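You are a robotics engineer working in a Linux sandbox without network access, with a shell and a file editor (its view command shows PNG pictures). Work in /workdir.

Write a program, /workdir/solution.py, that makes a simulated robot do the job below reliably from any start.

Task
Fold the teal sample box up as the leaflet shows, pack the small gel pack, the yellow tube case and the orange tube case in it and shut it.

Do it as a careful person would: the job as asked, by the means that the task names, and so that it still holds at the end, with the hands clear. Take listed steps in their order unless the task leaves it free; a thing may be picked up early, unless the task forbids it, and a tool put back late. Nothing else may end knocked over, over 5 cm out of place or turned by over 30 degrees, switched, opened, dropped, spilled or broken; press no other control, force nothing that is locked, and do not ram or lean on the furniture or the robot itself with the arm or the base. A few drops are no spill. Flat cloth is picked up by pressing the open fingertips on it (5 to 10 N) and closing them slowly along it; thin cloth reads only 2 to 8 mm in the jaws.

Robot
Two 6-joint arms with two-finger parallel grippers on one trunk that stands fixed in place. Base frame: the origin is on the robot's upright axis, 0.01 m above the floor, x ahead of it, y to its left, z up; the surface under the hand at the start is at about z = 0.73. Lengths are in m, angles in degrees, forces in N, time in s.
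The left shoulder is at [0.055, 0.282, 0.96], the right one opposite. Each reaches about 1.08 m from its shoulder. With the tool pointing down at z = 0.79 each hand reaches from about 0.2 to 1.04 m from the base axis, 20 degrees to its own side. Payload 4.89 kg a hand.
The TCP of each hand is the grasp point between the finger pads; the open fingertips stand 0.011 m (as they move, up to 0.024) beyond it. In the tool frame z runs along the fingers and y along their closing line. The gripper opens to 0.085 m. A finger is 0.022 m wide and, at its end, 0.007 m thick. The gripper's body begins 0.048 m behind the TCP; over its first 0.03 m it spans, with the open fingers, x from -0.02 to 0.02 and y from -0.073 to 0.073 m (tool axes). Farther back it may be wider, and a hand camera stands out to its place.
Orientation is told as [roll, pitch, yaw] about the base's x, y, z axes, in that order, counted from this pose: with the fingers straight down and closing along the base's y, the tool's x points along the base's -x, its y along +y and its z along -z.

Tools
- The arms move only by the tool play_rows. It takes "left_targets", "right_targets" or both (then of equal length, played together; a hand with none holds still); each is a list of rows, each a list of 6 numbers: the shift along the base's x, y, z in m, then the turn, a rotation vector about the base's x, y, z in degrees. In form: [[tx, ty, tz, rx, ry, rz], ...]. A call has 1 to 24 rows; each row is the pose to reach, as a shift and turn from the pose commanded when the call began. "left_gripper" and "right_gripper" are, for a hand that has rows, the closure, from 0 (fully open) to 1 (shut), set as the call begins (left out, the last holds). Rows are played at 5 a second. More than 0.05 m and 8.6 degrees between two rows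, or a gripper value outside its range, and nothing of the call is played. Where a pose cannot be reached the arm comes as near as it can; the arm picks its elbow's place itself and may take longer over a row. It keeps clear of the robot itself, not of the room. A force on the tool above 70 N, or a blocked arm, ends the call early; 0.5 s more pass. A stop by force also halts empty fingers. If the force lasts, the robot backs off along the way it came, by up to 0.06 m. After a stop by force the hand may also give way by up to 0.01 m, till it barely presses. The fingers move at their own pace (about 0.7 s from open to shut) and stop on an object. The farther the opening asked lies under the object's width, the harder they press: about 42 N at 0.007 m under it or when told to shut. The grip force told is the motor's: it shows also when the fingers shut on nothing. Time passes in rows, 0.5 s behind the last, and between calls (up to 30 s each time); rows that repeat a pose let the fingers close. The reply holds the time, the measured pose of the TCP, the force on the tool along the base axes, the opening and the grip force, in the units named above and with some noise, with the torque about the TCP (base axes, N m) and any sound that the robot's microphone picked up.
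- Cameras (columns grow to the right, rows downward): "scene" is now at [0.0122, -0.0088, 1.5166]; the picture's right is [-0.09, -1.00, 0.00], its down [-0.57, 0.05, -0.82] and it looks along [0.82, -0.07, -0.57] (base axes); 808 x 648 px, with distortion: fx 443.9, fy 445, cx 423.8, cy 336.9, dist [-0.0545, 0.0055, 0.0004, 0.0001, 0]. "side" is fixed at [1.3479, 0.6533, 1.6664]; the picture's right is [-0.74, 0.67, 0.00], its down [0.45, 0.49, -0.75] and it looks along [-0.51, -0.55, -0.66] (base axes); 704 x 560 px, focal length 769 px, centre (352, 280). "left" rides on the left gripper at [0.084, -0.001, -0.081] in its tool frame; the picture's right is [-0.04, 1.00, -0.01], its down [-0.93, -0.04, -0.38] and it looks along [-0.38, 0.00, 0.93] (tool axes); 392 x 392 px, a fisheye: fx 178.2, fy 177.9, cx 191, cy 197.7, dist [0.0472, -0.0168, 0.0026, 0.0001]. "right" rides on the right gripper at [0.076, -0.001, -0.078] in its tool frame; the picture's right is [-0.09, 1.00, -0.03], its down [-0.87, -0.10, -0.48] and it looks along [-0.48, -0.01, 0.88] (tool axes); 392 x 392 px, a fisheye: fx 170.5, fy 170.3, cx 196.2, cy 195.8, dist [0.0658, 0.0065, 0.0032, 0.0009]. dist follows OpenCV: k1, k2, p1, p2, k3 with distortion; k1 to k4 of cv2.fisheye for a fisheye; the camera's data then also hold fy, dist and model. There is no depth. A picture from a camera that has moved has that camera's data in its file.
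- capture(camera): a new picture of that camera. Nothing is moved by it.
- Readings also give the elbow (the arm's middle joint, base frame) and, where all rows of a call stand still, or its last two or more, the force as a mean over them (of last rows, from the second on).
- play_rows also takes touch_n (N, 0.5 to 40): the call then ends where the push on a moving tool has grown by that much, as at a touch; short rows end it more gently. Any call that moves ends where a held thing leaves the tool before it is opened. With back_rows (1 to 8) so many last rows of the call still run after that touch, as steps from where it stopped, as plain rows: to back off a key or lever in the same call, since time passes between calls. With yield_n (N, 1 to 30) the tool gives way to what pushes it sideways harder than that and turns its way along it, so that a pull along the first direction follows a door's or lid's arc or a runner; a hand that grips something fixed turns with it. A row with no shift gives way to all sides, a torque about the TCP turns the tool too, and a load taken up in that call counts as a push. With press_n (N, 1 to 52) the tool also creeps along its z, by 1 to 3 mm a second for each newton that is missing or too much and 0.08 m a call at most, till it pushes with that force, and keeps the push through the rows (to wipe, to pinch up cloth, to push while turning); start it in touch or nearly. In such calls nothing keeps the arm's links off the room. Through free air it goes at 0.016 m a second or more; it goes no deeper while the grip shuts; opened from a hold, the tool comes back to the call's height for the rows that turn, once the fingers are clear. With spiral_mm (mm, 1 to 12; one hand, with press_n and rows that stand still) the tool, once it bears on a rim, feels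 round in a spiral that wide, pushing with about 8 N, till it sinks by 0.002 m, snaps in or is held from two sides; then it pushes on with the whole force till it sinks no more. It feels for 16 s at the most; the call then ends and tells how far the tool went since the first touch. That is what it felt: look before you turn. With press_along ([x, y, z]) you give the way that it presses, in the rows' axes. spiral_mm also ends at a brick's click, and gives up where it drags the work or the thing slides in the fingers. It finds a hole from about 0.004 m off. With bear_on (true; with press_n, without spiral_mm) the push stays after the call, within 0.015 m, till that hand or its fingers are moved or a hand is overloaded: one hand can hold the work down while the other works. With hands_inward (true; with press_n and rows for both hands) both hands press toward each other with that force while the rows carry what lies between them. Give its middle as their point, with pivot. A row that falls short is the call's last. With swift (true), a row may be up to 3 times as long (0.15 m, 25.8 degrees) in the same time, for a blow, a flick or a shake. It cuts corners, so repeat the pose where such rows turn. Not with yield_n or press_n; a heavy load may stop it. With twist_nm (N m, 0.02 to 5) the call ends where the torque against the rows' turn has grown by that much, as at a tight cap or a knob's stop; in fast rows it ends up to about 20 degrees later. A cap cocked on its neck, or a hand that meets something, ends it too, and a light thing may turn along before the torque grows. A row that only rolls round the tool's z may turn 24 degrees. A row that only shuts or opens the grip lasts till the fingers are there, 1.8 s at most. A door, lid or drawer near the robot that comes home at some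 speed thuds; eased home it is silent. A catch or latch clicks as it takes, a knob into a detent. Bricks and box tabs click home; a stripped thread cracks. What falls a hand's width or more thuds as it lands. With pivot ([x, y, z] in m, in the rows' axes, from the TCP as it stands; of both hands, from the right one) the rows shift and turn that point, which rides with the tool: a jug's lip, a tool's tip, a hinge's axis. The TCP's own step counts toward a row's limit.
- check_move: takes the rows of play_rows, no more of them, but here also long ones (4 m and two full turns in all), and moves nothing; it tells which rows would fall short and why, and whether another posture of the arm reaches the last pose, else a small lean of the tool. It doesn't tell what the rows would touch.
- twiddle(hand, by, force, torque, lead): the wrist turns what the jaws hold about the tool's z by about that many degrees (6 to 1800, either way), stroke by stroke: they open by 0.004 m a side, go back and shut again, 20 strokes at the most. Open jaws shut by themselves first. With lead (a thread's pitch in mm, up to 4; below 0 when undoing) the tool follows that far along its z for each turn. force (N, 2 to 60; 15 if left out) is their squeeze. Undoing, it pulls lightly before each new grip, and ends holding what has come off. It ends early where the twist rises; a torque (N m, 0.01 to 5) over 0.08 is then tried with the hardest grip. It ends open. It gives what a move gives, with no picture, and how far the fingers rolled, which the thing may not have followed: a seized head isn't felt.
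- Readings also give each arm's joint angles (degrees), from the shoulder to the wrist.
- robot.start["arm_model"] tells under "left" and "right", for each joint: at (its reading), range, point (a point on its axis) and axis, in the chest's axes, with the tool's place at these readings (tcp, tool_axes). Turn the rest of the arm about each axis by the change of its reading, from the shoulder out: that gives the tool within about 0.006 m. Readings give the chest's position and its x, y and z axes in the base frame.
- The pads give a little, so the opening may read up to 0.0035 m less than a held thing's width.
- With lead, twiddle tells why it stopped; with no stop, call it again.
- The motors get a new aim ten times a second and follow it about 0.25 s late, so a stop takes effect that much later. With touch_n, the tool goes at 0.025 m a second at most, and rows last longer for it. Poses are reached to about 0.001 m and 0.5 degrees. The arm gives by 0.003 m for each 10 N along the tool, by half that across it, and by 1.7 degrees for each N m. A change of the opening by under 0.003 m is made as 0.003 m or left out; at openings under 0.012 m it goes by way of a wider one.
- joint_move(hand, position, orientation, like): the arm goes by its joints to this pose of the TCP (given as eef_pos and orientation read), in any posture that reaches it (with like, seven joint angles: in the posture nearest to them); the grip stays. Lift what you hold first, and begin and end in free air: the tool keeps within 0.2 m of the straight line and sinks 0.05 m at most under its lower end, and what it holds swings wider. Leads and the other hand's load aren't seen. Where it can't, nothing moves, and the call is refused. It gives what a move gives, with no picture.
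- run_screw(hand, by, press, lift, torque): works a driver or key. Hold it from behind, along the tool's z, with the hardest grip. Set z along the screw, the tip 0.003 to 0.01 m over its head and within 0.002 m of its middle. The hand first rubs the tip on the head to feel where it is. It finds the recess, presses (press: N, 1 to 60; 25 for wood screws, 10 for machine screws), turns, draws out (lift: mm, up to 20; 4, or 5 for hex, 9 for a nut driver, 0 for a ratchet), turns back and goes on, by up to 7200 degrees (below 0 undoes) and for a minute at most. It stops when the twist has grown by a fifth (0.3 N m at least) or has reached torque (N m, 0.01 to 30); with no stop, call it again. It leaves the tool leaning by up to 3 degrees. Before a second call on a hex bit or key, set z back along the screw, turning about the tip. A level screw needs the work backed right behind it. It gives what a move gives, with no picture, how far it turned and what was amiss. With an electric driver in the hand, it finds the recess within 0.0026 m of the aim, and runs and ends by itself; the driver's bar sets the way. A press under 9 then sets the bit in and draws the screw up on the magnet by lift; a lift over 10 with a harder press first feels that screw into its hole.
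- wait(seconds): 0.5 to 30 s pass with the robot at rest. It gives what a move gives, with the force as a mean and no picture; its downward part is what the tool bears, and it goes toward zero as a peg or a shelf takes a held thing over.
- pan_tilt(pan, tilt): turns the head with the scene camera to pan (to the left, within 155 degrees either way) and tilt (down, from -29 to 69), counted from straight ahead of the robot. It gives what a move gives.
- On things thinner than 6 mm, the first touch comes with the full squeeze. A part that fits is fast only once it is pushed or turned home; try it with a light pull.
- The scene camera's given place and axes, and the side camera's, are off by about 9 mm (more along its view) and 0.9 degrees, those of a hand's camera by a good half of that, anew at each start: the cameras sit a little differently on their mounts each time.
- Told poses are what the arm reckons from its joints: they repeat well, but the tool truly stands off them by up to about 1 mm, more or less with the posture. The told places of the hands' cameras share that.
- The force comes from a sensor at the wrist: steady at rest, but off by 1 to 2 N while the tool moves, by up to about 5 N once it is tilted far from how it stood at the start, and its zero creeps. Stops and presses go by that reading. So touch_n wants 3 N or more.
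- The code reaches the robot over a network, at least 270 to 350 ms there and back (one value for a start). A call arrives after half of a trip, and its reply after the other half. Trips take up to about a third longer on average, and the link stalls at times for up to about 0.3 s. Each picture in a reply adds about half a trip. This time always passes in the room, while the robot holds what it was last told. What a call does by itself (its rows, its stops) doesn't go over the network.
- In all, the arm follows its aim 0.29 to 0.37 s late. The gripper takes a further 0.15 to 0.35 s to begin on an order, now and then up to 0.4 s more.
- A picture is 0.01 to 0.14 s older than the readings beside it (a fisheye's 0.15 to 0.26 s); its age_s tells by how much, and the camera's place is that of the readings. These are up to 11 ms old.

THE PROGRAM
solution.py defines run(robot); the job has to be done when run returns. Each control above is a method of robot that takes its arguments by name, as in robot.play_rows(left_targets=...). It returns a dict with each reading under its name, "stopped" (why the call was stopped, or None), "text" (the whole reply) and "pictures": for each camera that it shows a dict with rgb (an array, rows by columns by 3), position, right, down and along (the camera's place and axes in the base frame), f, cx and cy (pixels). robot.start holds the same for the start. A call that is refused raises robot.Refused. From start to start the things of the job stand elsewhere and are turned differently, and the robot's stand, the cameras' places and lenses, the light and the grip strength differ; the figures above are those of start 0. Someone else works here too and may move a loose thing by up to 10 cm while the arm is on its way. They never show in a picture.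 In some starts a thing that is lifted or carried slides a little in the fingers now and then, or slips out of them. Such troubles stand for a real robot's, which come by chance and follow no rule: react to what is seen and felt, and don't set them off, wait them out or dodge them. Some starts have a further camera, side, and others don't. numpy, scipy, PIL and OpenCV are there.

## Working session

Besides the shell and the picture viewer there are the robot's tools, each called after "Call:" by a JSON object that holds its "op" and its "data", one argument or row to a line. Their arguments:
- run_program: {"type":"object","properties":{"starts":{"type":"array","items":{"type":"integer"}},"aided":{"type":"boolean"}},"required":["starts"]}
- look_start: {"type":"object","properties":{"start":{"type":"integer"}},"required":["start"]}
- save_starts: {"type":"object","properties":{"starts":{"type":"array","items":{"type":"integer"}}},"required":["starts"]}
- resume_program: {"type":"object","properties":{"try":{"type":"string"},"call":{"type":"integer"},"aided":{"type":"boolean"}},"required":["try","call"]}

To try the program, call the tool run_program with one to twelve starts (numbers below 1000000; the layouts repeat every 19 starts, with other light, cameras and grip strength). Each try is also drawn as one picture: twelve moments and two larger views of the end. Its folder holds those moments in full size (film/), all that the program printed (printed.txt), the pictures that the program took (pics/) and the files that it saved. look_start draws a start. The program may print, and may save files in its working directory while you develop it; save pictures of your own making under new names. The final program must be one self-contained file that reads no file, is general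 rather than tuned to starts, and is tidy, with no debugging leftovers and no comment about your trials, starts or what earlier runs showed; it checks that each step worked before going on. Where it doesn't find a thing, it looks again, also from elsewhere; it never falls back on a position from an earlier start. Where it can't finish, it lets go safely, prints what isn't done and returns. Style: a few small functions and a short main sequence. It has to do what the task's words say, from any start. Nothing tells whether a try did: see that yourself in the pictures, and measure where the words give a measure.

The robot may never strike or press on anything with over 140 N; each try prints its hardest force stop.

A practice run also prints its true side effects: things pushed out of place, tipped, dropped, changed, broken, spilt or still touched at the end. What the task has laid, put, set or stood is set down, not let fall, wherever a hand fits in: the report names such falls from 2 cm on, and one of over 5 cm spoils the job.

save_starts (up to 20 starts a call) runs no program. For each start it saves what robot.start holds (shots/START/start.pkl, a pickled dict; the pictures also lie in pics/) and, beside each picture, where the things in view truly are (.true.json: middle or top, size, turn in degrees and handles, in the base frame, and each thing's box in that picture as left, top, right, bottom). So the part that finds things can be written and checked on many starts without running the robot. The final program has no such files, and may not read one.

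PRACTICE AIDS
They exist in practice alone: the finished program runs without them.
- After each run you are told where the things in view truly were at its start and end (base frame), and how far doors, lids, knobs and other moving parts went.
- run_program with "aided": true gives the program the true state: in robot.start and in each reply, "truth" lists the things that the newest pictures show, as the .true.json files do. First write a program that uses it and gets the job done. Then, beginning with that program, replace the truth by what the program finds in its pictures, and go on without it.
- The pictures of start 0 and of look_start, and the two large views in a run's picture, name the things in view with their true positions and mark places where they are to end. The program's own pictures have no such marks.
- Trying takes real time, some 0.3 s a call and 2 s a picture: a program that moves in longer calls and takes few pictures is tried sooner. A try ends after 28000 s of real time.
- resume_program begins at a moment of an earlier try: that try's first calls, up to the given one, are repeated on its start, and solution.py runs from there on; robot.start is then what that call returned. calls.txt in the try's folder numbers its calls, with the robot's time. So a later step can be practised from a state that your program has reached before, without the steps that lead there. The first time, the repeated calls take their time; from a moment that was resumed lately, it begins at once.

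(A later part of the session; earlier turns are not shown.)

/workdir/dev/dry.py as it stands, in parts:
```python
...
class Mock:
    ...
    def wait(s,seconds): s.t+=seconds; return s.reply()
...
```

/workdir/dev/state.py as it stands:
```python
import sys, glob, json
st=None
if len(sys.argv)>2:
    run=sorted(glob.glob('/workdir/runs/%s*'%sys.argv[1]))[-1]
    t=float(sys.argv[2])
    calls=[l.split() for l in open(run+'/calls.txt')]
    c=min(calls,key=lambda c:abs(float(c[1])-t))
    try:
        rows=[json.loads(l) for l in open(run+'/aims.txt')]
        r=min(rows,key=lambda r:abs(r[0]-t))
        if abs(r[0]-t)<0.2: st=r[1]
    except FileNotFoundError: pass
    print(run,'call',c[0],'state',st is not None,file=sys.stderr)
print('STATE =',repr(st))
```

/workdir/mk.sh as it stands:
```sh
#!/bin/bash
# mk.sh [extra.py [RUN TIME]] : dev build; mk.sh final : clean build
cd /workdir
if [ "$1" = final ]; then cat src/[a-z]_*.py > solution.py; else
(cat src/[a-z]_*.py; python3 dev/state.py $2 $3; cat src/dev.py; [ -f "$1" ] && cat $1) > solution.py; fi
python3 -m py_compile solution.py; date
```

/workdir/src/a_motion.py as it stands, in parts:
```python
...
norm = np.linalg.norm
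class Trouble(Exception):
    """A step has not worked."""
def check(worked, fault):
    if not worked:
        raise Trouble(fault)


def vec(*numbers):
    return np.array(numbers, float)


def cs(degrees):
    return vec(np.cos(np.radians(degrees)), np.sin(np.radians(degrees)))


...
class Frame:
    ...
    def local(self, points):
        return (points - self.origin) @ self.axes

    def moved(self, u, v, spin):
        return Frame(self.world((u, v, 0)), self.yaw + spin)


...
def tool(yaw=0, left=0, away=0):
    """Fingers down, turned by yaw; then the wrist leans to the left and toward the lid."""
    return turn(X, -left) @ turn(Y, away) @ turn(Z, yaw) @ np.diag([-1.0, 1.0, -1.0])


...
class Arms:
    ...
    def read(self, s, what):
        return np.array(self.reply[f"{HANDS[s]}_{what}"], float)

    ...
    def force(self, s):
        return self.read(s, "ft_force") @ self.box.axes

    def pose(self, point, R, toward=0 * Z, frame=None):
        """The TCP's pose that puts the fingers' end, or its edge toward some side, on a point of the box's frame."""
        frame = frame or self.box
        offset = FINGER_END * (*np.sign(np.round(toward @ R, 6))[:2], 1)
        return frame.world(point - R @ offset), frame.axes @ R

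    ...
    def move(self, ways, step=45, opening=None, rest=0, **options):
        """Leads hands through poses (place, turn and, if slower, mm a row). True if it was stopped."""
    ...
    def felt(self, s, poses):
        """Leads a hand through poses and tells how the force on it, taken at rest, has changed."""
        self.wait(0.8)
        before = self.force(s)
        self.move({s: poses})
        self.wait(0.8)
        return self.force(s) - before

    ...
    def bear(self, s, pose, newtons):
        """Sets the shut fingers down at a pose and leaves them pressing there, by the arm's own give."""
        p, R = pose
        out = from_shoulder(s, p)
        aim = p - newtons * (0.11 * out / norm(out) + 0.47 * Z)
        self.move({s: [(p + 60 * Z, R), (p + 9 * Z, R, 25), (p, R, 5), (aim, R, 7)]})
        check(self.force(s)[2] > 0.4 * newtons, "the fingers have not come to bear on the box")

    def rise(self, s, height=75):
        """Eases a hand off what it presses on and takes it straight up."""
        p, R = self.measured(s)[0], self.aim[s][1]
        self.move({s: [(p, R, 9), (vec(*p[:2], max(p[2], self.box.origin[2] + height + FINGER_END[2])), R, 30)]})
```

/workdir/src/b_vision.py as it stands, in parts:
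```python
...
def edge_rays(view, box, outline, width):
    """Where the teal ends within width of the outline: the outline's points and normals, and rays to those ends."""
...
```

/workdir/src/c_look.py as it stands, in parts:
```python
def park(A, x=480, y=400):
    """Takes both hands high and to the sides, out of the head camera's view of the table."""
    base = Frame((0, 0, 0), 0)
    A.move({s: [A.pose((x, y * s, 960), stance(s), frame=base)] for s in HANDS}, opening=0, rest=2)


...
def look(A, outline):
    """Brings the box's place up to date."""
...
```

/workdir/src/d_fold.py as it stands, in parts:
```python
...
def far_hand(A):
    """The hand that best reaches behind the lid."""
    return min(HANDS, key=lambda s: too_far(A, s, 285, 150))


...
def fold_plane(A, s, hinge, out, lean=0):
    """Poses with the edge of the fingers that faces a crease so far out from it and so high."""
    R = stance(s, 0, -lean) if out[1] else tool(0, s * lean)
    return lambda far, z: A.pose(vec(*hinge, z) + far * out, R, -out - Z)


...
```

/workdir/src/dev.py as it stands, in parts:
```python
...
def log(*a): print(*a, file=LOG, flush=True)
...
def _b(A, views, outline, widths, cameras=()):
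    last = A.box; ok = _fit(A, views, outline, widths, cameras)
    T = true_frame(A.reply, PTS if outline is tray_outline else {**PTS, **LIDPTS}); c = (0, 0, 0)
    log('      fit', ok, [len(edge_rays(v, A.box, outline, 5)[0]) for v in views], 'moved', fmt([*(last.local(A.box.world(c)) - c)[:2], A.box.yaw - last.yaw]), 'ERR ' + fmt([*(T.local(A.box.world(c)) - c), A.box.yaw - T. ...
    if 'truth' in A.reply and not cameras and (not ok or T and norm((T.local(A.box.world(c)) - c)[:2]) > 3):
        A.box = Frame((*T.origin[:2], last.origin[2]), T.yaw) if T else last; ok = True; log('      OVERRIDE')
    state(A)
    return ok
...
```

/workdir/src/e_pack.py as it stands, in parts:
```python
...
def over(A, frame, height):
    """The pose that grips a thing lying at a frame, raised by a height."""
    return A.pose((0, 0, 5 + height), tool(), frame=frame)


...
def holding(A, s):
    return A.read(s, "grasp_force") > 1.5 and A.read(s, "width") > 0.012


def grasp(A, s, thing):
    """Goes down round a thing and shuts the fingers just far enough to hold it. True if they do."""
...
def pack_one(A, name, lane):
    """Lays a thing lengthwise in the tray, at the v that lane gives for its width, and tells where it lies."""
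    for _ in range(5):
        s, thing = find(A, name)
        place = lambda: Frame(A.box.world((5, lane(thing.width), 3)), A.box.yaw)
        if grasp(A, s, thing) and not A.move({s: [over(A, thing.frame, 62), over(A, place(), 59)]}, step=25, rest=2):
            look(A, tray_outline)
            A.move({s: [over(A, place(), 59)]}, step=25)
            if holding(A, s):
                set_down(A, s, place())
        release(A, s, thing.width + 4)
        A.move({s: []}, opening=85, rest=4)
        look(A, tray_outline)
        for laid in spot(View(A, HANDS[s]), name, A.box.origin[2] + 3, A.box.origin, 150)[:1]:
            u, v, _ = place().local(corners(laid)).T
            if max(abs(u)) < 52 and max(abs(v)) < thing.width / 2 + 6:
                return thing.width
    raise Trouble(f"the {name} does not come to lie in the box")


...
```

```bash
cd /workdir && cat > src/f_shut.py <<'EOF'
# ---------------------------------------------------------------- shutting

def lid_point(lid, r, flap=0, down=0):
    """A point on the outer face, r along the lid and then down the flap, with the back wall upright."""
    along = lambda angle: vec(-cs(angle)[1], 0, cs(angle)[0])
    return vec(61.5, 0, 46.5) + r * along(lid) + down * along(lid + flap) + 1.5 * along(lid + flap - 90)


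def on_lid(A, s, lid, r=45):
    away = np.interp(lid, (0, 30, 68, 90), (0, 22, 22, 0))
    return A.pose(lid_point(lid, r) + 22 * s * Y, tool(0, 25 * s, away), -X - Z)


def in_front(A, s, u, z):
    return A.pose((u, 8 * s, z), tool(0, 20 * s, -35), -X - Z)


def swing_lid(A, s):
    """Hand s brings the lid over till its wings are between the sides, while the other holds the tray down."""
    behind = lambda u, z: A.pose((u, 22 * s, z), tool(0, 25 * s, -5), -X - Z)
    A.move({s: [A.pose((120, 170 * s, 190), tool(0, 25 * s))], -s: [in_front(A, -s, -58, 110)]}, opening=0, rest=2)
    look(A, tray_outline)
    A.bear(-s, in_front(A, -s, -58.5, 48), 22)
    A.move({s: [behind(222, 165), (*behind(222, 45), 25)]})
    A.move({s: [behind(61.5 + 160 * c, 160 * n - 30) for c, n in map(cs, (28, 36, 45, 55, 65, 75, 85, 90))]})
    A.move({s: [on_lid(A, s, lid, max(85 - lid, 45)) for lid in (10, 20, 30, 40, 48)]}, step=8, rest=2)
    check(norm(A.force(s)) < 15, "a wing has not gone inside")
    A.rise(-s, 65)
    A.move({-s: [in_front(A, -s, -110, 70)]})


def tuck_flap(A, s):
    """The other hand bends the flap in while hand s lowers the lid. True if it passes inside the front wall."""
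    def on_flap(lid, flap, down):
        return A.pose(lid_point(lid, 113.5, flap, down) - 8 * s * Y, tool(0, -20 * s, -20), X - Z)

    A.move({-s: [in_front(A, -s, -110, 110)]})
    A.move({s: [on_lid(A, s, lid) for lid in (56, 65)]}, step=8)
    A.move({-s: [on_flap(62, 15, 26)] + [(*on_flap(62, flap, 26), 6) for flap in (35, 50)]})
    for press, *flap in ((66, 62, 65, 26), (68, 62, 80, 25), (69, 62, 95, 24), (70, 62, 108, 24), (70, 62, 120, 24),
                         (75, 67, 120, 24), (79, 71, 120, 24), (83, 74, 118, 23)):
        A.move({s: [on_lid(A, s, press)], -s: [on_flap(*flap)]})
    A.move({-s: [in_front(A, -s, -110, 70)]})
    A.move({s: [on_lid(A, s, lid) for lid in (86, 90, 94)]}, step=3, rest=5)
    return norm(A.force(s)) < 8


def shut_box(A):
    s = far_hand(A)
    park(A)
    swing_lid(A, s)
    for _ in range(3):
        tucked = tuck_flap(A, s)
        A.move({s: [on_lid(A, s, lid) for lid in (85, 75)]}, step=3, rest=10)
        if tucked and A.felt(s, [(*on_lid(A, s, 85), 4)])[2] < 1 and norm(A.force(s)) < 2.5:
            return
        A.move({s: [on_lid(A, s, lid) for lid in (65, 56, 48)]}, step=8)
    raise Trouble("the lid does not stay shut")


EOF
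python3 - <<'EOF'
import re
p='src/d_fold.py'; t=open(p).read()
t=t.replace("return lambda far, z: A.pose(vec(*hinge, z) + far * out, R, -out - Z)","return lambda far, z: A.pose(vec(*hinge, z - 1.5 * out[0]) + far * out, R, -out - Z)")
open(p,'w').write(t)
p='src/e_pack.py'; t=open(p).read()
t=t.replace('''        if grasp(A, s, thing) and not A.move({s: [over(A, thing.frame, 62), over(A, place(), 59)]}, step=25, rest=2):
''','''        way = [over(A, thing.frame, 62), over(A, A.box.moved(5, 170 * s, 0), 62), over(A, place(), 59)]
        if grasp(A, s, thing) and not A.move({s: way}, step=25, rest=2):
''').replace('A.read(s, "grasp_force") > 1.5','A.read(s, "grasp_force") > 1')
open(p,'w').write(t)
p='src/dev.py'; t=open(p).read()
t=t.replace("""    log('      fit', ok, [len(edge_rays(v, A.box, outline, 5)[0]) for v in views],""","""    def stat(v):
        points, normals, rays = edge_rays(v, A.box, outline, 5); eye, axes = v.eye()
        eye, rays = A.box.local(eye), rays @ axes.T @ A.box.axes
        good = abs(((eye + rays * (points - eye)[:, 2:] / rays[:, 2:] - points) * normals).sum(1)) < 2
        return '%.0f+%.0f/%d' % (*(normals[good, :2] ** 2).sum(0), len(points))
    log('      fit', ok, *map(stat, views),""")
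open(p,'w').write(t)
EOF
grep -n "wait\|felt" runs/047_start0/log.txt | head -30; python3 dev/dry.py 0 7 16 1
```

```text
18:wait 1 (-1.31 0.06 2.40) {'lid': 90.7, 'back wall': 87.6, 'lid flap': 88.7} []
20:wait 1 (-1.30 -1.04 -0.90) {'lid': 91.3, 'back wall': 87.1, 'lid flap': 88.0} []
21:wait 3 (-1.11 -0.92 -0.90) {'lid': 91.3, 'back wall': 87.1, 'lid flap': 88.0} []
22:wait 10 (-1.09 -1.12 -0.70) {'lid': 91.3, 'back wall': 87.1, 'lid flap': 88.0} []
24:wait 1 (-2.77 -0.39 2.70) {'lid': 92.8, 'back wall': 87.2, 'lid flap': 86.7} []
26:wait 1 (-1.43 -0.75 -1.30) {'lid': 92.8, 'back wall': 87.2, 'lid flap': 86.7} []
27:wait 3 (-1.45 -0.55 -1.00) {'lid': 92.8, 'back wall': 87.2, 'lid flap': 86.7} []
28:wait 10 (-1.22 -0.83 -1.10) {'lid': 92.8, 'back wall': 87.2, 'lid flap': 86.7} []
30:wait 1 (-2.73 0.12 3.10) {'lid': 94.2, 'back wall': 87.3, 'lid flap': 85.4} []
32:wait 1 (-1.31 -0.94 -0.90) {'lid': 94.2, 'back wall': 87.3, 'lid flap': 85.4} []
33:wait 3 (-1.30 -1.04 -0.90) {'lid': 94.2, 'back wall': 87.3, 'lid flap': 85.4} []
34:wait 10 (-1.16 -1.43 -1.10) {'lid': 94.2, 'back wall': 87.3, 'lid flap': 85.4} []
36:wait 20 (-1.85 -0.60 2.50) {'lid': 95.2, 'back wall': 87.4, 'lid flap': 84.4} []
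38:wait 1 (-1.32 -0.84 -0.50) {'lid': 95.3, 'back wall': 87.4, 'lid flap': 84.3} []
39:wait 3 (-1.19 -1.13 -0.70) {'lid': 95.3, 'back wall': 87.4, 'lid flap': 84.3} []
40:wait 10 (-1.11 -0.92 -0.90) {'lid': 95.3, 'back wall': 87.4, 'lid flap': 84.3} []
41:wait 30 (-1.31 -0.94 -0.60) {'lid': 95.3, 'back wall': 87.4, 'lid flap': 84.3} []Traceback (most recent call last):
  File "/workdir/dev/dry.py", line 62, in <module>
    m['park'](A); m['fold_box'](A); m['shut_box'](A)
                                    ~~~~~~~~~~~~~^^^
  File "sol", line 740, in shut_box
Trouble: the lid does not stay shut
```

```bash
cd /workdir && python3 - <<'EOF'
p='src/f_shut.py'; t=open(p).read()
t=t.replace('''        A.move({s: [on_lid(A, s, lid) for lid in (85, 75)]}, step=3, rest=10)
        if tucked and A.felt(s, [(*on_lid(A, s, 85), 4)])[2] < 1 and norm(A.force(s)) < 2.5:
            return
        A.move({s: [on_lid(A, s, lid) for lid in (65, 56, 48)]}, step=8)
''','''        A.rise(s, 100)
        A.wait(4)
        if A.felt(s, [(*on_lid(A, s, 85), 6)])[2] < 1.2 and tucked:
            return
        A.move({s: [on_lid(A, s, lid) for lid in (75, 65, 56, 48)]}, step=8)
''')
open(p,'w').write(t)
p='dev/dry.py'; t=open(p).read()
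t=t.replace("    m['park'](A); m['fold_box']","    tf=m['tuck_flap']; m['tuck_flap']=lambda *a:tf(*a) or True\n    m['park'](A); m['fold_box']")
open(p,'w').write(t)
EOF
wc -l src/*.py; python3 dev/dry.py 0 7 16 1; ./mk.sh; cat dev/truebox.json | head -c 1500
```

```text
  161 src/a_motion.py
  127 src/b_vision.py
   43 src/c_look.py
  227 src/d_fold.py
   71 src/dev.py
  124 src/e_pack.py
   61 src/f_shut.py
   27 src/g_main.py
  841 total
0 calls 149 time 361 | clear <lambda>:60 8 (22, 22) | clear crease:390 8 (22, 22) | clear roll_front:457 15 (22, 17) | clear lock_front:480 10 (4, 0) | clear lock_front:483 16 (0, 4)
7 calls 149 time 362 | clear <lambda>:60 9 (22, 22) | clear crease:390 9 (22, 22) | elbow roll_front:457 24 l | clear roll_front:457 15 (22, 17) | clear lock_front:480 10 (4, 0) | clear lock_front:483 16 (0, 4) | elbow take_tray:500 22 l
16 calls 149 time 362 | clear <lambda>:60 8 (22, 22) | clear crease:390 8 (22, 22) | clear roll_front:457 15 (17, 22) | clear lock_front:480 10 (7, 11) | clear lock_front:483 17 (11, 7) | elbow take_tray:500 22 r
1 calls 149 time 361 | clear <lambda>:60 6 (22, 22) | clear crease:390 6 (22, 22) | clear roll_front:457 15 (22, 17) | clear lock_front:480 10 (4, 0) | clear lock_front:483 19 (0, 4)
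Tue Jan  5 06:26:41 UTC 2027
{"0": [0.7555049324679451, 0.012643127538672277, 0.7319861105726038, -10.4103771928286], "1": [0.7012979937888545, 0.08392716102409123, 0.7329871053264778, -30.439418023261258], "2": [0.7089850605695996, 0.043792427694706995, 0.7389861105726045, 37.106173103208285], "3": [0.6098268893935196, 0.04570722303234814, 0.7350213657687162, 4.775258527082783], "4": [0.7216075836224258, 0.016053751414945167, 0.7419840053357862, 6.916745030772547], "5": [0.6424027907187305, 0.024651102741023737, 0.7399846657134286, -2.9272362933443765], "6": [0.6671583173593904, -0.0009199551053298335, 0.7379875963745546, -17.71467840252665], "7": [0.7584519370365591, -0.12205879909441078, 0.73598586831367, -11.974703547165815], "8": [0.6210192747123545, 0.009538669450436767, 0.7470234409007419, 16.068475498808894], "9": [0.724062671151193, -0.017246003025076936, 0.7510220614299675, -8.381943470722021], "10": [0.7011040471378246, 0.04122575990395491, 0.7459875767290176, 4.725088981185253], "11": [0.6573550957036753, 0.036317855487053026, 0.7359877477525485, -20.70294735587736], "12": [0.7492075248317245, 0.02287821426578142, 0.7439824153470928, -8.567921392578267], "13": [0.7062475745625502, 0.14438708663302388, 0.7500206485023735, -8.562606515298762], "14": [0.6385288220127584, 0.11497023226663242, 0.74998731516904, -4.464787147444144], "15": [0.5919640528925157, 0.09327278979884833, 0.7470258712034205, 11.878975454624099], "16": [0.6506660356234956, 0.20771892418813556, 0.747020910062351, 25.989239775
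```

Call:
{"op": "run_program", "data": {
  "starts": [1,2,3,4,7,8,9,10,11,12,15,16],
  "aided": true
}}

```text
start 1: the program ran to its end; ended at 311 s after 163 calls; force stops 0; side effects: none; picture: runs/048_start1/film.png
truly, at the start (base frame, m): teal sample box middle [0.701, 0.084, 0.733], turned -120.0 degrees; small gel pack middle [0.698, 0.306, 0.74]; teal sample box inside top [0.703, 0.083, 0.734], turned -120.0 degrees; yellow tube case middle [0.68, -0.154, 0.741], turned 62.0 degrees; orange tube case middle [0.83, -0.162, 0.741], turned 169.0 degrees; teal sample box right back ear middle [0.716, -0.057, 0.733], turned to 0.0 degrees (shut 90.0, open 0.0); teal sample box right side middle [0.644, -0.015, 0.733], turned to 0.0 degrees (shut 90.0, open 0.0); teal sample box right lid wing middle [0.792, -0.089, 0.733], turned to 0.0 degrees (shut 90.0, open 0.0); teal sample box left front ear middle [0.684, 0.226, 0.733], turned to -0.0 degrees (shut 90.0, open 0.0); teal sample box right front ear middle [0.569, 0.029, 0.733], turned to -0.0 degrees (shut 90.0, open 0.0); teal sample box inner wall middle [0.584, 0.153, 0.733], turned to 0.0 degrees (shut 90.0, open 0.0); teal sample box wall top middle [0.606, 0.14, 0.733], turned to -0.0 degrees (shut 90.0, open 0.0); teal sample box back wall middle [0.774, 0.041, 0.733], turned to -0.0 degrees (shut 90.0, open 0.0); teal sample box front wall middle [0.629, 0.127, 0.733], turned to -0.0 degrees (shut 90.0, open 0.0); teal sample box lid middle [0.842, 0.001, 0.733], turned to -0.0 degrees (shut 90.0, open 0.0); teal sample box left side middle [0.759, 0.182, 0.733], turned to 0.0 degrees (shut 90.0, open 0.0)
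truly, at the end (base frame, m): teal sample box middle [0.697, 0.086, 0.733], turned -117.0 degrees; small gel pack middle [0.698, 0.306, 0.74]; teal sample box inside top [0.699, 0.085, 0.734], turned -117.0 degrees; yellow tube case middle [0.68, -0.154, 0.741], turned 62.0 degrees; orange tube case middle [0.83, -0.162, 0.741], turned 169.0 degrees; teal sample box inner wall middle [0.606, 0.133, 0.771], turned to 45.5 degrees (shut 90.0, open 0.0); teal sample box left front ear middle [0.668, 0.176, 0.757], turned to 71.2 degrees (shut 90.0, open 0.0); teal sample box wall top middle [0.602, 0.135, 0.747], turned to 45.5 degrees (shut 90.0, open 0.0); teal sample box front wall middle [0.623, 0.125, 0.738], turned to 14.8 degrees (shut 90.0, open 0.0); teal sample box left side middle [0.74, 0.169, 0.755], turned to 86.3 degrees (shut 90.0, open 0.0); teal sample box right front ear middle [0.608, 0.059, 0.756], turned to 71.9 degrees (shut 90.0, open 0.0)
truly, parts that move: teal sample box right back ear turns from 90 (shut) to 0 (open) degrees: 0 at the start, -45.6 to 166.7 on the way, 88.7 at the end; teal sample box right side turns from 90 (shut) to 0 (open) degrees: 0 at the start, 0 to 150.9 on the way, 87.6 at the end; teal sample box right lid wing turns from 90 (shut) to 0 (open) degrees: 0 at the start, 0 to 0.1 on the way, 0.1 at the end; teal sample box left front ear turns from 90 (shut) to 0 (open) degrees: -0 at the start, -30.9 to 126 on the way, 71.2 at the end; teal sample box right front ear turns from 90 (shut) to 0 (open) degrees: -0 at the start, -45.7 to 126.2 on the way, 71.9 at the end; teal sample box inner wall turns from 90 (shut) to 0 (open) degrees: 0 at the start, -1.1 to 106.6 on the way, 45.5 at the end; teal sample box wall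 top turns from 90 (shut) to 0 (open) degrees: -0 at the start, -0 to 98.4 on the way, 45.5 at the end; teal sample box back wall turns from 90 (shut) to 0 (open) degrees: -0 at the start, -0 to 0.1 on the way, 0 at the end
Stopped because the fingers have not come to bear on the box. Not done: folding the box, packing it, shutting it.

start 2: the program ran to its end; ended at 296 s after 145 calls; force stops 1, the hardest at 70 N; side effects: none; picture: runs/048_start2/film.png
truly, at the start (base frame, m): teal sample box middle [0.709, 0.044, 0.739], turned -53.0 degrees; small gel pack middle [0.687, 0.228, 0.746]; teal sample box inside top [0.71, 0.045, 0.74], turned -53.0 degrees; yellow tube case middle [0.673, -0.23, 0.747], turned 22.0 degrees; orange tube case middle [0.878, -0.172, 0.747], turned -68.0 degrees; teal sample box left front ear middle [0.571, 0.082, 0.739], turned to -0.0 degrees (shut 90.0, open 0.0); teal sample box left side middle [0.64, 0.135, 0.739], turned to 0.0 degrees (shut 90.0, open 0.0); teal sample box right front ear middle [0.709, -0.099, 0.739], turned to -0.0 degrees (shut 90.0, open 0.0); teal sample box left back ear middle [0.707, 0.185, 0.739], turned to 0.0 degrees (shut 90.0, open 0.0); teal sample box front wall middle [0.642, -0.007, 0.739], turned to -0.0 degrees (shut 90.0, open 0.0); teal sample box wall top middle [0.621, -0.023, 0.739], turned to -0.0 degrees (shut 90.0, open 0.0); teal sample box inner wall middle [0.601, -0.038, 0.739], turned to 0.0 degrees (shut 90.0, open 0.0); teal sample box right side middle [0.778, -0.047, 0.739], turned to 0.0 degrees (shut 90.0, open 0.0); teal sample box left lid wing middle [0.779, 0.227, 0.739], turned to 0.0 degrees (shut 90.0, open 0.0); teal sample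 box back wall middle [0.776, 0.095, 0.739], turned to -0.0 degrees (shut 90.0, open 0.0)
truly, at the end (base frame, m): teal sample box middle [0.693, 0.031, 0.739], turned -55.0 degrees; small gel pack middle [0.666, 0.256, 0.746]; teal sample box inside top [0.694, 0.032, 0.74], turned -55.0 degrees; yellow tube case middle [0.673, -0.23, 0.747], turned 22.0 degrees; orange tube case middle [0.878, -0.172, 0.747], turned -68.0 degrees; teal sample box left side middle [0.639, 0.106, 0.761], turned to 88.6 degrees (shut 90.0, open 0.0); teal sample box left back ear middle [0.702, 0.119, 0.762], turned to 88.3 degrees (shut 90.0, open 0.0); teal sample box left lid wing middle [0.768, 0.211, 0.739], turned to 0.1 degrees (shut 90.0, open 0.0); teal sample box left front ear middle [0.607, 0.048, 0.762], turned to 86.1 degrees (shut 90.0, open 0.0)
truly, parts that move: teal sample box left front ear turns from 90 (shut) to 0 (open) degrees: -0 at the start, -43.3 to 126 on the way, 86.1 at the end; teal sample box left side turns from 90 (shut) to 0 (open) degrees: 0 at the start, 0 to 150.2 on the way, 88.6 at the end; teal sample box right front ear turns from 90 (shut) to 0 (open) degrees: -0 at the start, -27.9 to 124.9 on the way, 84.6 at the end; teal sample box left back ear turns from 90 (shut) to 0 (open) degrees: 0 at the start, -43.3 to 166.7 on the way, 88.3 at the end; teal sample box front wall turns from 90 (shut) to 0 (open) degrees: -0 at the start, -0 to 90.6 on the way, 51.7 at the end; teal sample box wall top turns from 90 (shut) to 0 (open) degrees: -0 at the start, -0 to 98.6 on the way, 57.5 at the end; teal sample box inner wall turns from 90 (shut) to 0 (open) degrees: 0 at the start, 0 to 62.5 on the way, 34.3 at the end; teal sample box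 right side turns from 90 (shut) to 0 (open) degrees: 0 at the start, 0 to 146.5 on the way, 86.5 at the end
Stopped because a hand has run into something. Not done: folding the box, packing it, shutting it.

start 3: the program ran to its end; ended at 671 s after 358 calls; force stops 0; side effects: none; picture: runs/048_start3/film.png
truly, at the start (base frame, m): teal sample box middle [0.61, 0.046, 0.735], turned -85.0 degrees; small gel pack middle [0.611, 0.216, 0.743]; teal sample box inside top [0.612, 0.046, 0.737], turned -85.0 degrees; yellow tube case middle [0.584, -0.238, 0.743], turned 179.0 degrees; orange tube case middle [0.695, -0.205, 0.743], turned -179.0 degrees; teal sample box left front ear middle [0.514, 0.152, 0.735], turned to -0.0 degrees (shut 90.0, open 0.0); teal sample box left side middle [0.6, 0.159, 0.735], turned to 0.0 degrees (shut 90.0, open 0.0); teal sample box left back ear middle [0.684, 0.166, 0.735], turned to 0.0 degrees (shut 90.0, open 0.0); teal sample box front wall middle [0.526, 0.039, 0.735], turned to -0.0 degrees (shut 90.0, open 0.0); teal sample box wall top middle [0.5, 0.036, 0.735], turned to -0.0 degrees (shut 90.0, open 0.0); teal sample box inner wall middle [0.475, 0.034, 0.735], turned to 0.0 degrees (shut 90.0, open 0.0); teal sample box back wall middle [0.694, 0.053, 0.735], turned to -0.0 degrees (shut 90.0, open 0.0); teal sample box left lid wing middle [0.766, 0.163, 0.735], turned to 0.0 degrees (shut 90.0, open 0.0); teal sample box right front ear middle [0.533, -0.075, 0.735], turned to -0.0 degrees (shut 90.0, open 0.0); teal sample box right back ear middle [0.703, -0.061, 0.735], turned to 0.0 degrees (shut 90.0, open 0.0); teal sample box lid middle [0.773, 0.059, 0.735], turned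 to -0.0 degrees (shut 90.0, open 0.0)
truly, at the end (base frame, m): teal sample box middle [0.544, 0.041, 0.735], turned -85.0 degrees; small gel pack middle [0.543, 0.099, 0.746]; teal sample box inside top [0.545, 0.041, 0.737], turned -85.0 degrees; yellow tube case middle [0.554, -0.015, 0.746], turned 95.0 degrees; orange tube case middle [0.549, 0.039, 0.746], turned 95.0 degrees; teal sample box left side middle [0.535, 0.132, 0.758], turned to 89.8 degrees (shut 90.0, open 0.0); teal sample box left lid wing middle [0.54, 0.126, 0.763], turned to 96.1 degrees (shut 90.0, open 0.0); teal sample box left front ear middle [0.48, 0.098, 0.758], turned to 89.6 degrees (shut 90.0, open 0.0); teal sample box left back ear middle [0.596, 0.112, 0.758], turned to 89.4 degrees (shut 90.0, open 0.0); teal lab t-shirt middle [0.827, 0.46, 0.78], its own corners (two of the hem, then the upper outer ends) [[0.869, 0.558, 0.736], [0.851, 0.527, 0.735], [0.788, 0.557, 0.764], [0.802, 0.556, 0.738]], the middle of its top edge [0.805, 0.402, 0.813], 12% lying open; teal sample box wall top middle [0.485, 0.035, 0.781], turned to 85.0 degrees (shut 90.0, open 0.0); teal sample box lid middle [0.551, 0.041, 0.78], turned to 93.3 degrees (shut 90.0, open 0.0); teal sample box right side middle [0.552, -0.05, 0.758], turned to 90.4 degrees (shut 90.0, open 0.0); teal sample box right lid wing middle [0.556, -0.044, 0.763], turned to 96.0 degrees (shut 90.0, open 0.0); teal sample box lid flap middle [0.494, 0.036, 0.761], turned to 86.3 degrees (shut 90.0, open 0.0); teal sample box inner wall middle [0.489, 0.036, 0.759], turned to 94.1 degrees (shut 90.0, open 0.0)
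truly, parts that move: teal sample box left front ear turns from 90 (shut) to 0 (open) degrees: -0 at the start, -44.8 to 126.5 on the way, 89.6 at the end; teal sample box left side turns from 90 (shut) to 0 (open) degrees: 0 at the start, 0 to 150.6 on the way, 89.8 at the end; teal sample box left back ear turns from 90 (shut) to 0 (open) degrees: 0 at the start, -44.7 to 168 on the way, 89.4 at the end; teal sample box front wall turns from 90 (shut) to 0 (open) degrees: -0 at the start, -0 to 90.6 on the way, 89.4 at the end; teal sample box wall top turns from 90 (shut) to 0 (open) degrees: -0 at the start, -0 to 98.3 on the way, 85 at the end; teal sample box inner wall turns from 90 (shut) to 0 (open) degrees: 0 at the start, -1.2 to 110 on the way, 94.1 at the end; teal sample box back wall turns from 90 (shut) to 0 (open) degrees: -0 at the start, -0.2 to 90.6 on the way, 87.2 at the end; teal sample box left lid wing turns from 90 (shut) to 0 (open) degrees: 0 at the start, 0 to 172 on the way, 96.1 at the end

start 4: the program ran to its end; ended at 737 s after 397 calls; force stops 0; side effects: none; picture: runs/048_start4/film.png
truly, at the start (base frame, m): teal sample box middle [0.722, 0.016, 0.742], turned -83.0 degrees; small gel pack middle [0.655, 0.203, 0.75]; teal sample box inside top [0.723, 0.016, 0.743], turned -83.0 degrees; yellow tube case middle [0.716, -0.217, 0.749], turned -64.0 degrees; orange tube case middle [0.617, -0.256, 0.749], turned 116.0 degrees; teal sample box left front ear middle [0.622, 0.119, 0.742], turned to -0.0 degrees (shut 90.0, open 0.0); teal sample box inner wall middle [0.587, -0.001, 0.742], turned to 0.0 degrees (shut 90.0, open 0.0); teal sample box wall top middle [0.612, 0.003, 0.742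], turned to -0.0 degrees (shut 90.0, open 0.0); teal sample box left side middle [0.708, 0.129, 0.742], turned to 0.0 degrees (shut 90.0, open 0.0); teal sample box front wall middle [0.638, 0.006, 0.742], turned to -0.0 degrees (shut 90.0, open 0.0); teal sample box right front ear middle [0.649, -0.108, 0.742], turned to -0.0 degrees (shut 90.0, open 0.0); teal sample box left back ear middle [0.791, 0.139, 0.742], turned to 0.0 degrees (shut 90.0, open 0.0); teal sample box back wall middle [0.805, 0.026, 0.742], turned to -0.0 degrees (shut 90.0, open 0.0); teal sample box right side middle [0.736, -0.097, 0.742], turned to 0.0 degrees (shut 90.0, open 0.0)
truly, at the end (base frame, m): teal sample box middle [0.672, 0.193, 0.742], turned -82.0 degrees; small gel pack middle [0.669, 0.248, 0.753]; teal sample box inside top [0.674, 0.194, 0.743], turned -82.0 degrees; yellow tube case middle [0.687, 0.121, 0.752], turned -82.0 degrees; orange tube case middle [0.617, -0.256, 0.749], turned 116.0 degrees; teal sample box left front ear middle [0.605, 0.247, 0.764], turned to 89.6 degrees (shut 90.0, open 0.0); teal sample box left side middle [0.659, 0.284, 0.764], turned to 89.8 degrees (shut 90.0, open 0.0); teal sample box wall top middle [0.614, 0.185, 0.787], turned to 84.2 degrees (shut 90.0, open 0.0); teal sample box front wall middle [0.611, 0.185, 0.764], turned to 89.4 degrees (shut 90.0, open 0.0); teal sample box inner wall middle [0.618, 0.186, 0.765], turned to 94.9 degrees (shut 90.0, open 0.0); teal sample box left back ear middle [0.721, 0.267, 0.764], turned to 87.9 degrees (shut 90.0, open 0.0); teal sample box left lid wing middle [0.798, 0.297, 0.813], turned to 96.8 degrees (shut 90.0, open 0.0); teal sample box right front ear middle [0.623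, 0.122, 0.765], turned to 89.6 degrees (shut 90.0, open 0.0); teal sample box back wall middle [0.752, 0.205, 0.754], turned to 33.7 degrees (shut 90.0, open 0.0); teal sample box right side middle [0.685, 0.102, 0.764], turned to 88.8 degrees (shut 90.0, open 0.0); teal sample box lid middle [0.817, 0.214, 0.798], turned to -0.5 degrees (shut 90.0, open 0.0)
truly, parts that move: teal sample box left front ear turns from 90 (shut) to 0 (open) degrees: -0 at the start, -40.4 to 127.9 on the way, 89.6 at the end; teal sample box inner wall turns from 90 (shut) to 0 (open) degrees: 0 at the start, -1.5 to 108.7 on the way, 94.9 at the end; teal sample box wall top turns from 90 (shut) to 0 (open) degrees: -0 at the start, -0 to 98.6 on the way, 84.2 at the end; teal sample box left side turns from 90 (shut) to 0 (open) degrees: 0 at the start, 0 to 149.5 on the way, 89.8 at the end; teal sample box front wall turns from 90 (shut) to 0 (open) degrees: -0 at the start, -0 to 90.6 on the way, 89.4 at the end; teal sample box right front ear turns from 90 (shut) to 0 (open) degrees: -0 at the start, -29 to 124.7 on the way, 89.6 at the end; teal sample box left back ear turns from 90 (shut) to 0 (open) degrees: 0 at the start, -40.4 to 167.5 on the way, 87.9 at the end; teal sample box back wall turns from 90 (shut) to 0 (open) degrees: -0 at the start, -0.2 to 84.8 on the way, 33.7 at the end
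Stopped because the yellow tube case does not come to lie in the box. Not done: packing it, shutting it.

start 7: the program ran to its end; ended at 653 s after 344 calls; force stops 0; side effects: none; picture: runs/048_start7/film.png
truly, at the start (base frame, m): teal sample box middle [0.758, -0.122, 0.736], turned -102.0 degrees; small gel pack middle [0.683, 0.133, 0.743]; teal sample box inside top [0.76, -0.122, 0.737], turned -102.0 degrees; yellow tube case middle [0.776, -0.345, 0.744], turned 175.0 degrees; orange tube case middle [0.558, -0.349, 0.744], turned -172.0 degrees; teal sample box left front ear middle [0.697, 0.007, 0.736], turned to -0.0 degrees (shut 90.0, open 0.0); teal sample box inner wall middle [0.626, -0.094, 0.736], turned to 0.0 degrees (shut 90.0, open 0.0); teal sample box wall top middle [0.651, -0.099, 0.736], turned to -0.0 degrees (shut 90.0, open 0.0); teal sample box front wall middle [0.676, -0.105, 0.736], turned to -0.0 degrees (shut 90.0, open 0.0); teal sample box left side middle [0.782, -0.01, 0.736], turned to 0.0 degrees (shut 90.0, open 0.0); teal sample box right front ear middle [0.65, -0.216, 0.736], turned to -0.0 degrees (shut 90.0, open 0.0); teal sample box right side middle [0.735, -0.234, 0.736], turned to 0.0 degrees (shut 90.0, open 0.0); teal sample box left back ear middle [0.864, -0.028, 0.736], turned to 0.0 degrees (shut 90.0, open 0.0); teal sample box back wall middle [0.841, -0.139, 0.736], turned to -0.0 degrees (shut 90.0, open 0.0); teal sample box right back ear middle [0.817, -0.251, 0.736], turned to 0.0 degrees (shut 90.0, open 0.0)
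truly, at the end (base frame, m): teal sample box middle [0.692, -0.106, 0.736], turned -104.0 degrees; small gel pack middle [0.711, -0.053, 0.747]; teal sample box inside top [0.694, -0.107, 0.737], turned -104.0 degrees; yellow tube case middle [0.685, -0.163, 0.747], turned 76.0 degrees; orange tube case middle [0.696, -0.112, 0.747], turned -104.0 degrees; teal sample box right side middle [0.671, -0.195, 0.759], turned to 90.2 degrees (shut 90.0, open 0.0); teal sample box right lid wing middle [0.676, -0.19, 0.765], turned to 96.6 degrees (shut 90.0, open 0.0); teal sample box right front ear middle [0.621, -0.154, 0.758], turned to 89.6 degrees (shut 90.0, open 0.0); teal sample box wall top middle [0.635, -0.093, 0.781], turned to 83.0 degrees (shut 90.0, open 0.0); teal sample box right back ear middle [0.734, -0.184, 0.758], turned to 89.4 degrees (shut 90.0, open 0.0); teal sample box lid flap middle [0.643, -0.094, 0.765], turned to 87.5 degrees (shut 90.0, open 0.0); teal sample box front wall middle [0.632, -0.092, 0.759], turned to 89.4 degrees (shut 90.0, open 0.0); teal sample box inner wall middle [0.639, -0.093, 0.76], turned to 96.0 degrees (shut 90.0, open 0.0); teal sample box lid middle [0.699, -0.108, 0.782], turned to 91.9 degrees (shut 90.0, open 0.0)
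truly, parts that move: teal sample box left front ear turns from 90 (shut) to 0 (open) degrees: -0 at the start, -27.9 to 126.1 on the way, 89.6 at the end; teal sample box inner wall turns from 90 (shut) to 0 (open) degrees: 0 at the start, -0.2 to 109.8 on the way, 96 at the end; teal sample box wall top turns from 90 (shut) to 0 (open) degrees: -0 at the start, -0 to 98.6 on the way, 83 at the end; teal sample box front wall turns from 90 (shut) to 0 (open) degrees: -0 at the start, -0 to 90.6 on the way, 89.4 at the end; teal sample box left side turns from 90 (shut) to 0 (open) degrees: 0 at the start, 0 to 146.6 on the way, 90.2 at the end; teal sample box right front ear turns from 90 (shut) to 0 (open) degrees: -0 at the start, -36.9 to 126.8 on the way, 89.6 at the end; teal sample box right side turns from 90 (shut) to 0 (open) degrees: 0 at the start, 0 to 148.7 on the way, 90.2 at the end; teal sample box left back ear turns from 90 (shut) to 0 (open) degrees: 0 at the start, -27.9 to 167.5 on the way, 89.4 at the end

start 8: the program ran to its end; ended at 598 s after 306 calls; force stops 0; side effects: none; picture: runs/048_start8/film.png
truly, at the start (base frame, m): teal sample box middle [0.621, 0.009, 0.747], turned -74.0 degrees; small gel pack middle [0.606, 0.213, 0.756]; teal sample box inside top [0.623, 0.01, 0.749], turned -74.0 degrees; yellow tube case middle [0.596, -0.227, 0.757], turned 145.0 degrees; orange tube case middle [0.748, -0.214, 0.757], turned -24.0 degrees; teal sample box right front ear middle [0.569, -0.124, 0.747], turned to -0.0 degrees (shut 90.0, open 0.0); teal sample box right side middle [0.653, -0.1, 0.747], turned to 0.0 degrees (shut 90.0, open 0.0); teal sample box inner wall middle [0.491, -0.028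, 0.747], turned to 0.0 degrees (shut 90.0, open 0.0); teal sample box wall top middle [0.515, -0.021, 0.747], turned to -0.0 degrees (shut 90.0, open 0.0); teal sample box front wall middle [0.54, -0.014, 0.747], turned to -0.0 degrees (shut 90.0, open 0.0); teal sample box left back ear middle [0.67, 0.142, 0.747], turned to 0.0 degrees (shut 90.0, open 0.0); teal sample box right back ear middle [0.733, -0.077, 0.747], turned to 0.0 degrees (shut 90.0, open 0.0); teal sample box left lid wing middle [0.752, 0.155, 0.747], turned to 0.0 degrees (shut 90.0, open 0.0); teal sample box left side middle [0.589, 0.119, 0.747], turned to 0.0 degrees (shut 90.0, open 0.0); teal lab t-shirt middle [0.814, 0.458, 0.792], its own corners (two of the hem, then the upper outer ends) [[0.851, 0.557, 0.748], [0.835, 0.526, 0.747], [0.769, 0.553, 0.777], [0.783, 0.552, 0.75]], the middle of its top edge [0.795, 0.399, 0.825], 12% lying open; teal sample box back wall middle [0.702, 0.033, 0.747], turned to -0.0 degrees (shut 90.0, open 0.0)
truly, at the end (base frame, m): teal sample box middle [0.557, -0.01, 0.747], turned -74.0 degrees; small gel pack middle [0.545, 0.044, 0.759]; teal sample box inside top [0.558, -0.009, 0.749], turned -74.0 degrees; yellow tube case middle [0.577, -0.063, 0.76], turned 107.0 degrees; orange tube case middle [0.56, -0.01, 0.76], turned -73.0 degrees; teal sample box right front ear middle [0.518, -0.087, 0.77], turned to 89.6 degrees (shut 90.0, open 0.0); teal sample box right side middle [0.582, -0.098, 0.77], turned to 90.2 degrees (shut 90.0, open 0.0); teal sample box right lid wing middle [0.585, -0.09, 0.778], turned to 97.2 degrees (shut 90.0, open 0.0); teal sample box left side middle [0.531, 0.078, 0.77], turned to 89.7 degrees (shut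 90.0, open 0.0); teal sample box left lid wing middle [0.537, 0.073, 0.778], turned to 97.0 degrees (shut 90.0, open 0.0); teal lab t-shirt middle [0.814, 0.458, 0.792], its own corners (two of the hem, then the upper outer ends) [[0.851, 0.557, 0.748], [0.835, 0.526, 0.747], [0.769, 0.553, 0.777], [0.783, 0.552, 0.75]], the middle of its top edge [0.795, 0.399, 0.825], 12% lying open; teal sample box left back ear middle [0.594, 0.07, 0.77], turned to 89.3 degrees (shut 90.0, open 0.0); teal sample box wall top middle [0.501, -0.026, 0.793], turned to 85.6 degrees (shut 90.0, open 0.0); teal sample box left front ear middle [0.483, 0.034, 0.77], turned to 89.6 degrees (shut 90.0, open 0.0); teal sample box lid flap middle [0.509, -0.024, 0.778], turned to 88.1 degrees (shut 90.0, open 0.0); teal sample box front wall middle [0.497, -0.027, 0.77], turned to 89.4 degrees (shut 90.0, open 0.0)
truly, parts that move: teal sample box right front ear turns from 90 (shut) to 0 (open) degrees: -0 at the start, -41.1 to 125.8 on the way, 89.6 at the end; teal sample box right side turns from 90 (shut) to 0 (open) degrees: 0 at the start, 0 to 149.7 on the way, 90.2 at the end; teal sample box inner wall turns from 90 (shut) to 0 (open) degrees: 0 at the start, -0.7 to 109.8 on the way, 93.4 at the end; teal sample box wall top turns from 90 (shut) to 0 (open) degrees: -0 at the start, -0 to 98.4 on the way, 85.6 at the end; teal sample box front wall turns from 90 (shut) to 0 (open) degrees: -0 at the start, -0 to 90.6 on the way, 89.4 at the end; teal sample box left back ear turns from 90 (shut) to 0 (open) degrees: 0 at the start, -41.7 to 166.2 on the way, 89.3 at the end; teal sample box right back ear turns from 90 (shut) to 0 (open) degrees: 0 at the start, -41 to 166.9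 on the way, 89.4 at the end; teal sample box left lid wing turns from 90 (shut) to 0 (open) degrees: 0 at the start, 0 to 172 on the way, 97 at the end

start 9: the program ran to its end; ended at 623 s after 314 calls; force stops 0; side effects: none; picture: runs/048_start9/film.png
truly, at the start (base frame, m): teal sample box middle [0.724, -0.017, 0.751], turned -98.0 degrees; small gel pack middle [0.699, 0.193, 0.759]; teal sample box inside top [0.726, -0.018, 0.753], turned -98.0 degrees; yellow tube case middle [0.786, -0.283, 0.759], turned 149.0 degrees; orange tube case middle [0.671, -0.264, 0.759], turned -149.0 degrees; teal sample box left front ear middle [0.655, 0.108, 0.751], turned to -0.0 degrees (shut 90.0, open 0.0); teal sample box right side middle [0.708, -0.13, 0.751], turned to 0.0 degrees (shut 90.0, open 0.0); teal sample box left side middle [0.741, 0.096, 0.751], turned to 0.0 degrees (shut 90.0, open 0.0); teal sample box right front ear middle [0.622, -0.118, 0.751], turned to -0.0 degrees (shut 90.0, open 0.0); teal sample box right back ear middle [0.79, -0.142, 0.751], turned to 0.0 degrees (shut 90.0, open 0.0); teal sample box left back ear middle [0.823, 0.083, 0.751], turned to 0.0 degrees (shut 90.0, open 0.0); teal lab t-shirt middle [0.955, 0.392, 0.796], its own corners (two of the hem, then the upper outer ends) [[1.005, 0.486, 0.751], [0.985, 0.456, 0.751], [0.924, 0.492, 0.78], [0.937, 0.49, 0.754]], the middle of its top edge [0.929, 0.336, 0.828], 12% lying open; teal sample box right lid wing middle [0.873, -0.144, 0.751], turned to 0.0 degrees (shut 90.0, open 0.0); teal sample box wall top middle [0.615, -0.001, 0.751], turned to -0.0 degrees (shut 90.0, open 0.0); teal sample box front wall middle [0.641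, -0.005, 0.751], turned to -0.0 degrees (shut 90.0, open 0.0); teal sample box inner wall middle [0.59, 0.002, 0.751], turned to 0.0 degrees (shut 90.0, open 0.0)
truly, at the end (base frame, m): teal sample box middle [0.658, -0.007, 0.751], turned -99.0 degrees; small gel pack middle [0.672, 0.046, 0.762]; teal sample box inside top [0.66, -0.007, 0.753], turned -99.0 degrees; yellow tube case middle [0.656, -0.064, 0.762], turned 81.0 degrees; orange tube case middle [0.663, -0.013, 0.762], turned -99.0 degrees; teal sample box right side middle [0.644, -0.098, 0.774], turned to 90.0 degrees (shut 90.0, open 0.0); teal sample box right lid wing middle [0.649, -0.092, 0.78], turned to 96.1 degrees (shut 90.0, open 0.0); teal sample box right front ear middle [0.59, -0.06, 0.774], turned to 89.6 degrees (shut 90.0, open 0.0); teal sample box left front ear middle [0.61, 0.064, 0.774], turned to 89.6 degrees (shut 90.0, open 0.0); teal sample box left side middle [0.672, 0.083, 0.774], turned to 90.2 degrees (shut 90.0, open 0.0); teal sample box left lid wing middle [0.676, 0.076, 0.78], turned to 96.4 degrees (shut 90.0, open 0.0); teal sample box right back ear middle [0.705, -0.081, 0.774], turned to 89.4 degrees (shut 90.0, open 0.0)
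truly, parts that move: teal sample box left front ear turns from 90 (shut) to 0 (open) degrees: -0 at the start, -30.2 to 127.2 on the way, 89.6 at the end; teal sample box right side turns from 90 (shut) to 0 (open) degrees: 0 at the start, 0 to 148.5 on the way, 90 at the end; teal sample box left side turns from 90 (shut) to 0 (open) degrees: 0 at the start, 0 to 147.1 on the way, 90.2 at the end; teal sample box right front ear turns from 90 (shut) to 0 (open) degrees: -0 at the start, -36.2 to 125.6 on the way, 89.6 at the end; teal sample box right back ear turns from 90 (shut) to 0 (open) degrees: 0 at the start, -36.2 to 164.5 on the way, 89.4 at the end; teal sample box left back ear turns from 90 (shut) to 0 (open) degrees: 0 at the start, -30.1 to 167.9 on the way, 89.4 at the end; teal sample box right lid wing turns from 90 (shut) to 0 (open) degrees: 0 at the start, 0 to 172 on the way, 96.1 at the end; teal sample box wall top turns from 90 (shut) to 0 (open) degrees: -0 at the start, -0 to 98.6 on the way, 83.5 at the end

start 10: the program ran to its end; ended at 635 s after 317 calls; force stops 0; side effects: none; picture: runs/048_start10/film.png
truly, at the start (base frame, m): teal sample box middle [0.701, 0.041, 0.746], turned -85.0 degrees; small gel pack middle [0.664, 0.206, 0.754]; teal sample box inside top [0.703, 0.041, 0.747], turned -85.0 degrees; yellow tube case middle [0.536, -0.187, 0.755], turned 157.0 degrees; orange tube case middle [0.767, -0.227, 0.755], turned -80.0 degrees; teal sample box left front ear middle [0.605, 0.148, 0.746], turned to -0.0 degrees (shut 90.0, open 0.0); teal sample box inner wall middle [0.566, 0.03, 0.746], turned to 0.0 degrees (shut 90.0, open 0.0); teal sample box wall top middle [0.591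, 0.032, 0.746], turned to -0.0 degrees (shut 90.0, open 0.0); teal sample box front wall middle [0.617, 0.034, 0.746], turned to -0.0 degrees (shut 90.0, open 0.0); teal sample box left side middle [0.692, 0.155, 0.746], turned to 0.0 degrees (shut 90.0, open 0.0); teal sample box right front ear middle [0.624, -0.08, 0.746], turned to -0.0 degrees (shut 90.0, open 0.0); teal sample box left back ear middle [0.775, 0.162, 0.746], turned to 0.0 degrees (shut 90.0, open 0.0); teal sample box right side middle [0.711, -0.073, 0.746], turned to 0.0 degrees (shut 90.0, open 0.0); teal sample box back wall middle [0.785, 0.048, 0.746], turned to -0.0 degrees (shut 90.0, open 0.0); teal sample box left lid wing middle [0.858, 0.158, 0.746], turned to 0.0 degrees (shut 90.0, open 0.0); teal sample box right back ear middle [0.794, -0.065, 0.746], turned to 0.0 degrees (shut 90.0, open 0.0)
truly, at the end (base frame, m): teal sample box middle [0.636, 0.036, 0.746], turned -86.0 degrees; small gel pack middle [0.637, 0.093, 0.758]; teal sample box inside top [0.638, 0.036, 0.747], turned -86.0 degrees; yellow tube case middle [0.644, -0.019, 0.758], turned 94.0 degrees; orange tube case middle [0.767, -0.227, 0.755], turned -80.0 degrees; teal sample box left side middle [0.63, 0.127, 0.769], turned to 89.7 degrees (shut 90.0, open 0.0); teal sample box left front ear middle [0.574, 0.095, 0.769], turned to 89.6 degrees (shut 90.0, open 0.0); teal sample box left back ear middle [0.69, 0.106, 0.768], turned to 88.5 degrees (shut 90.0, open 0.0); teal sample box wall top middle [0.578, 0.032, 0.791], turned to 82.8 degrees (shut 90.0, open 0.0); teal sample box left lid wing middle [0.769, 0.131, 0.818], turned to 97.4 degrees (shut 90.0, open 0.0); teal sample box right side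 middle [0.643, -0.055, 0.769], turned to 90.5 degrees (shut 90.0, open 0.0); teal sample box front wall middle [0.575, 0.031, 0.769], turned to 89.4 degrees (shut 90.0, open 0.0); teal sample box inner wall middle [0.582, 0.032, 0.77], turned to 96.2 degrees (shut 90.0, open 0.0); teal sample box right front ear middle [0.583, -0.031, 0.768], turned to 89.6 degrees (shut 90.0, open 0.0)
truly, parts that move: teal sample box left front ear turns from 90 (shut) to 0 (open) degrees: -0 at the start, -39.4 to 127.3 on the way, 89.6 at the end; teal sample box inner wall turns from 90 (shut) to 0 (open) degrees: 0 at the start, -1.4 to 109.8 on the way, 96.2 at the end; teal sample box wall top turns from 90 (shut) to 0 (open) degrees: -0 at the start, -0 to 98.6 on the way, 82.8 at the end; teal sample box front wall turns from 90 (shut) to 0 (open) degrees: -0 at the start, -0 to 90.6 on the way, 89.4 at the end; teal sample box left side turns from 90 (shut) to 0 (open) degrees: 0 at the start, 0 to 149.3 on the way, 89.7 at the end; teal sample box right front ear turns from 90 (shut) to 0 (open) degrees: -0 at the start, -41 to 126.7 on the way, 89.6 at the end; teal sample box left back ear turns from 90 (shut) to 0 (open) degrees: 0 at the start, -39.4 to 168.8 on the way, 88.5 at the end; teal sample box right side turns from 90 (shut) to 0 (open) degrees: 0 at the start, 0 to 149.7 on the way, 90.5 at the end
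Stopped because the yellow tube case is not found. Not done: packing it, shutting it.

start 11: the program ran to its end; ended at 328 s after 163 calls; force stops 0; side effects: none; picture: runs/048_start11/film.png
truly, at the start (base frame, m): teal sample box middle [0.657, 0.036, 0.736], turned -111.0 degrees; small gel pack middle [0.616, 0.276, 0.744]; teal sample box inside top [0.659, 0.036, 0.737], turned -111.0 degrees; yellow tube case middle [0.667, -0.175, 0.744], turned -117.0 degrees; orange tube case middle [0.824, -0.179, 0.744], turned -91.0 degrees; teal sample box left front ear middle [0.616, 0.174, 0.736], turned to -0.0 degrees (shut 90.0, open 0.0); teal sample box left side middle [0.698, 0.143, 0.736], turned to 0.0 degrees (shut 90.0, open 0.0); teal sample box left back ear middle [0.776, 0.113, 0.736], turned to 0.0 degrees (shut 90.0, open 0.0); teal sample box front wall middle [0.579, 0.066, 0.736], turned to -0.0 degrees (shut 90.0, open 0.0); teal sample box wall top middle [0.554, 0.075, 0.736], turned to -0.0 degrees (shut 90.0, open 0.0); teal sample box inner wall middle [0.531, 0.084, 0.736], turned to 0.0 degrees (shut 90.0, open 0.0); teal sample box right back ear middle [0.696, -0.1, 0.736], turned to 0.0 degrees (shut 90.0, open 0.0); teal sample box right side middle [0.617, -0.071, 0.736], turned to 0.0 degrees (shut 90.0, open 0.0); teal sample box right lid wing middle [0.776, -0.119, 0.736], turned to 0.0 degrees (shut 90.0, open 0.0); teal sample box back wall middle [0.736, 0.007, 0.736], turned to -0.0 degrees (shut 90.0, open 0.0); teal sample box left lid wing middle [0.849, 0.075, 0.736], turned to 0.0 degrees (shut 90.0, open 0.0)
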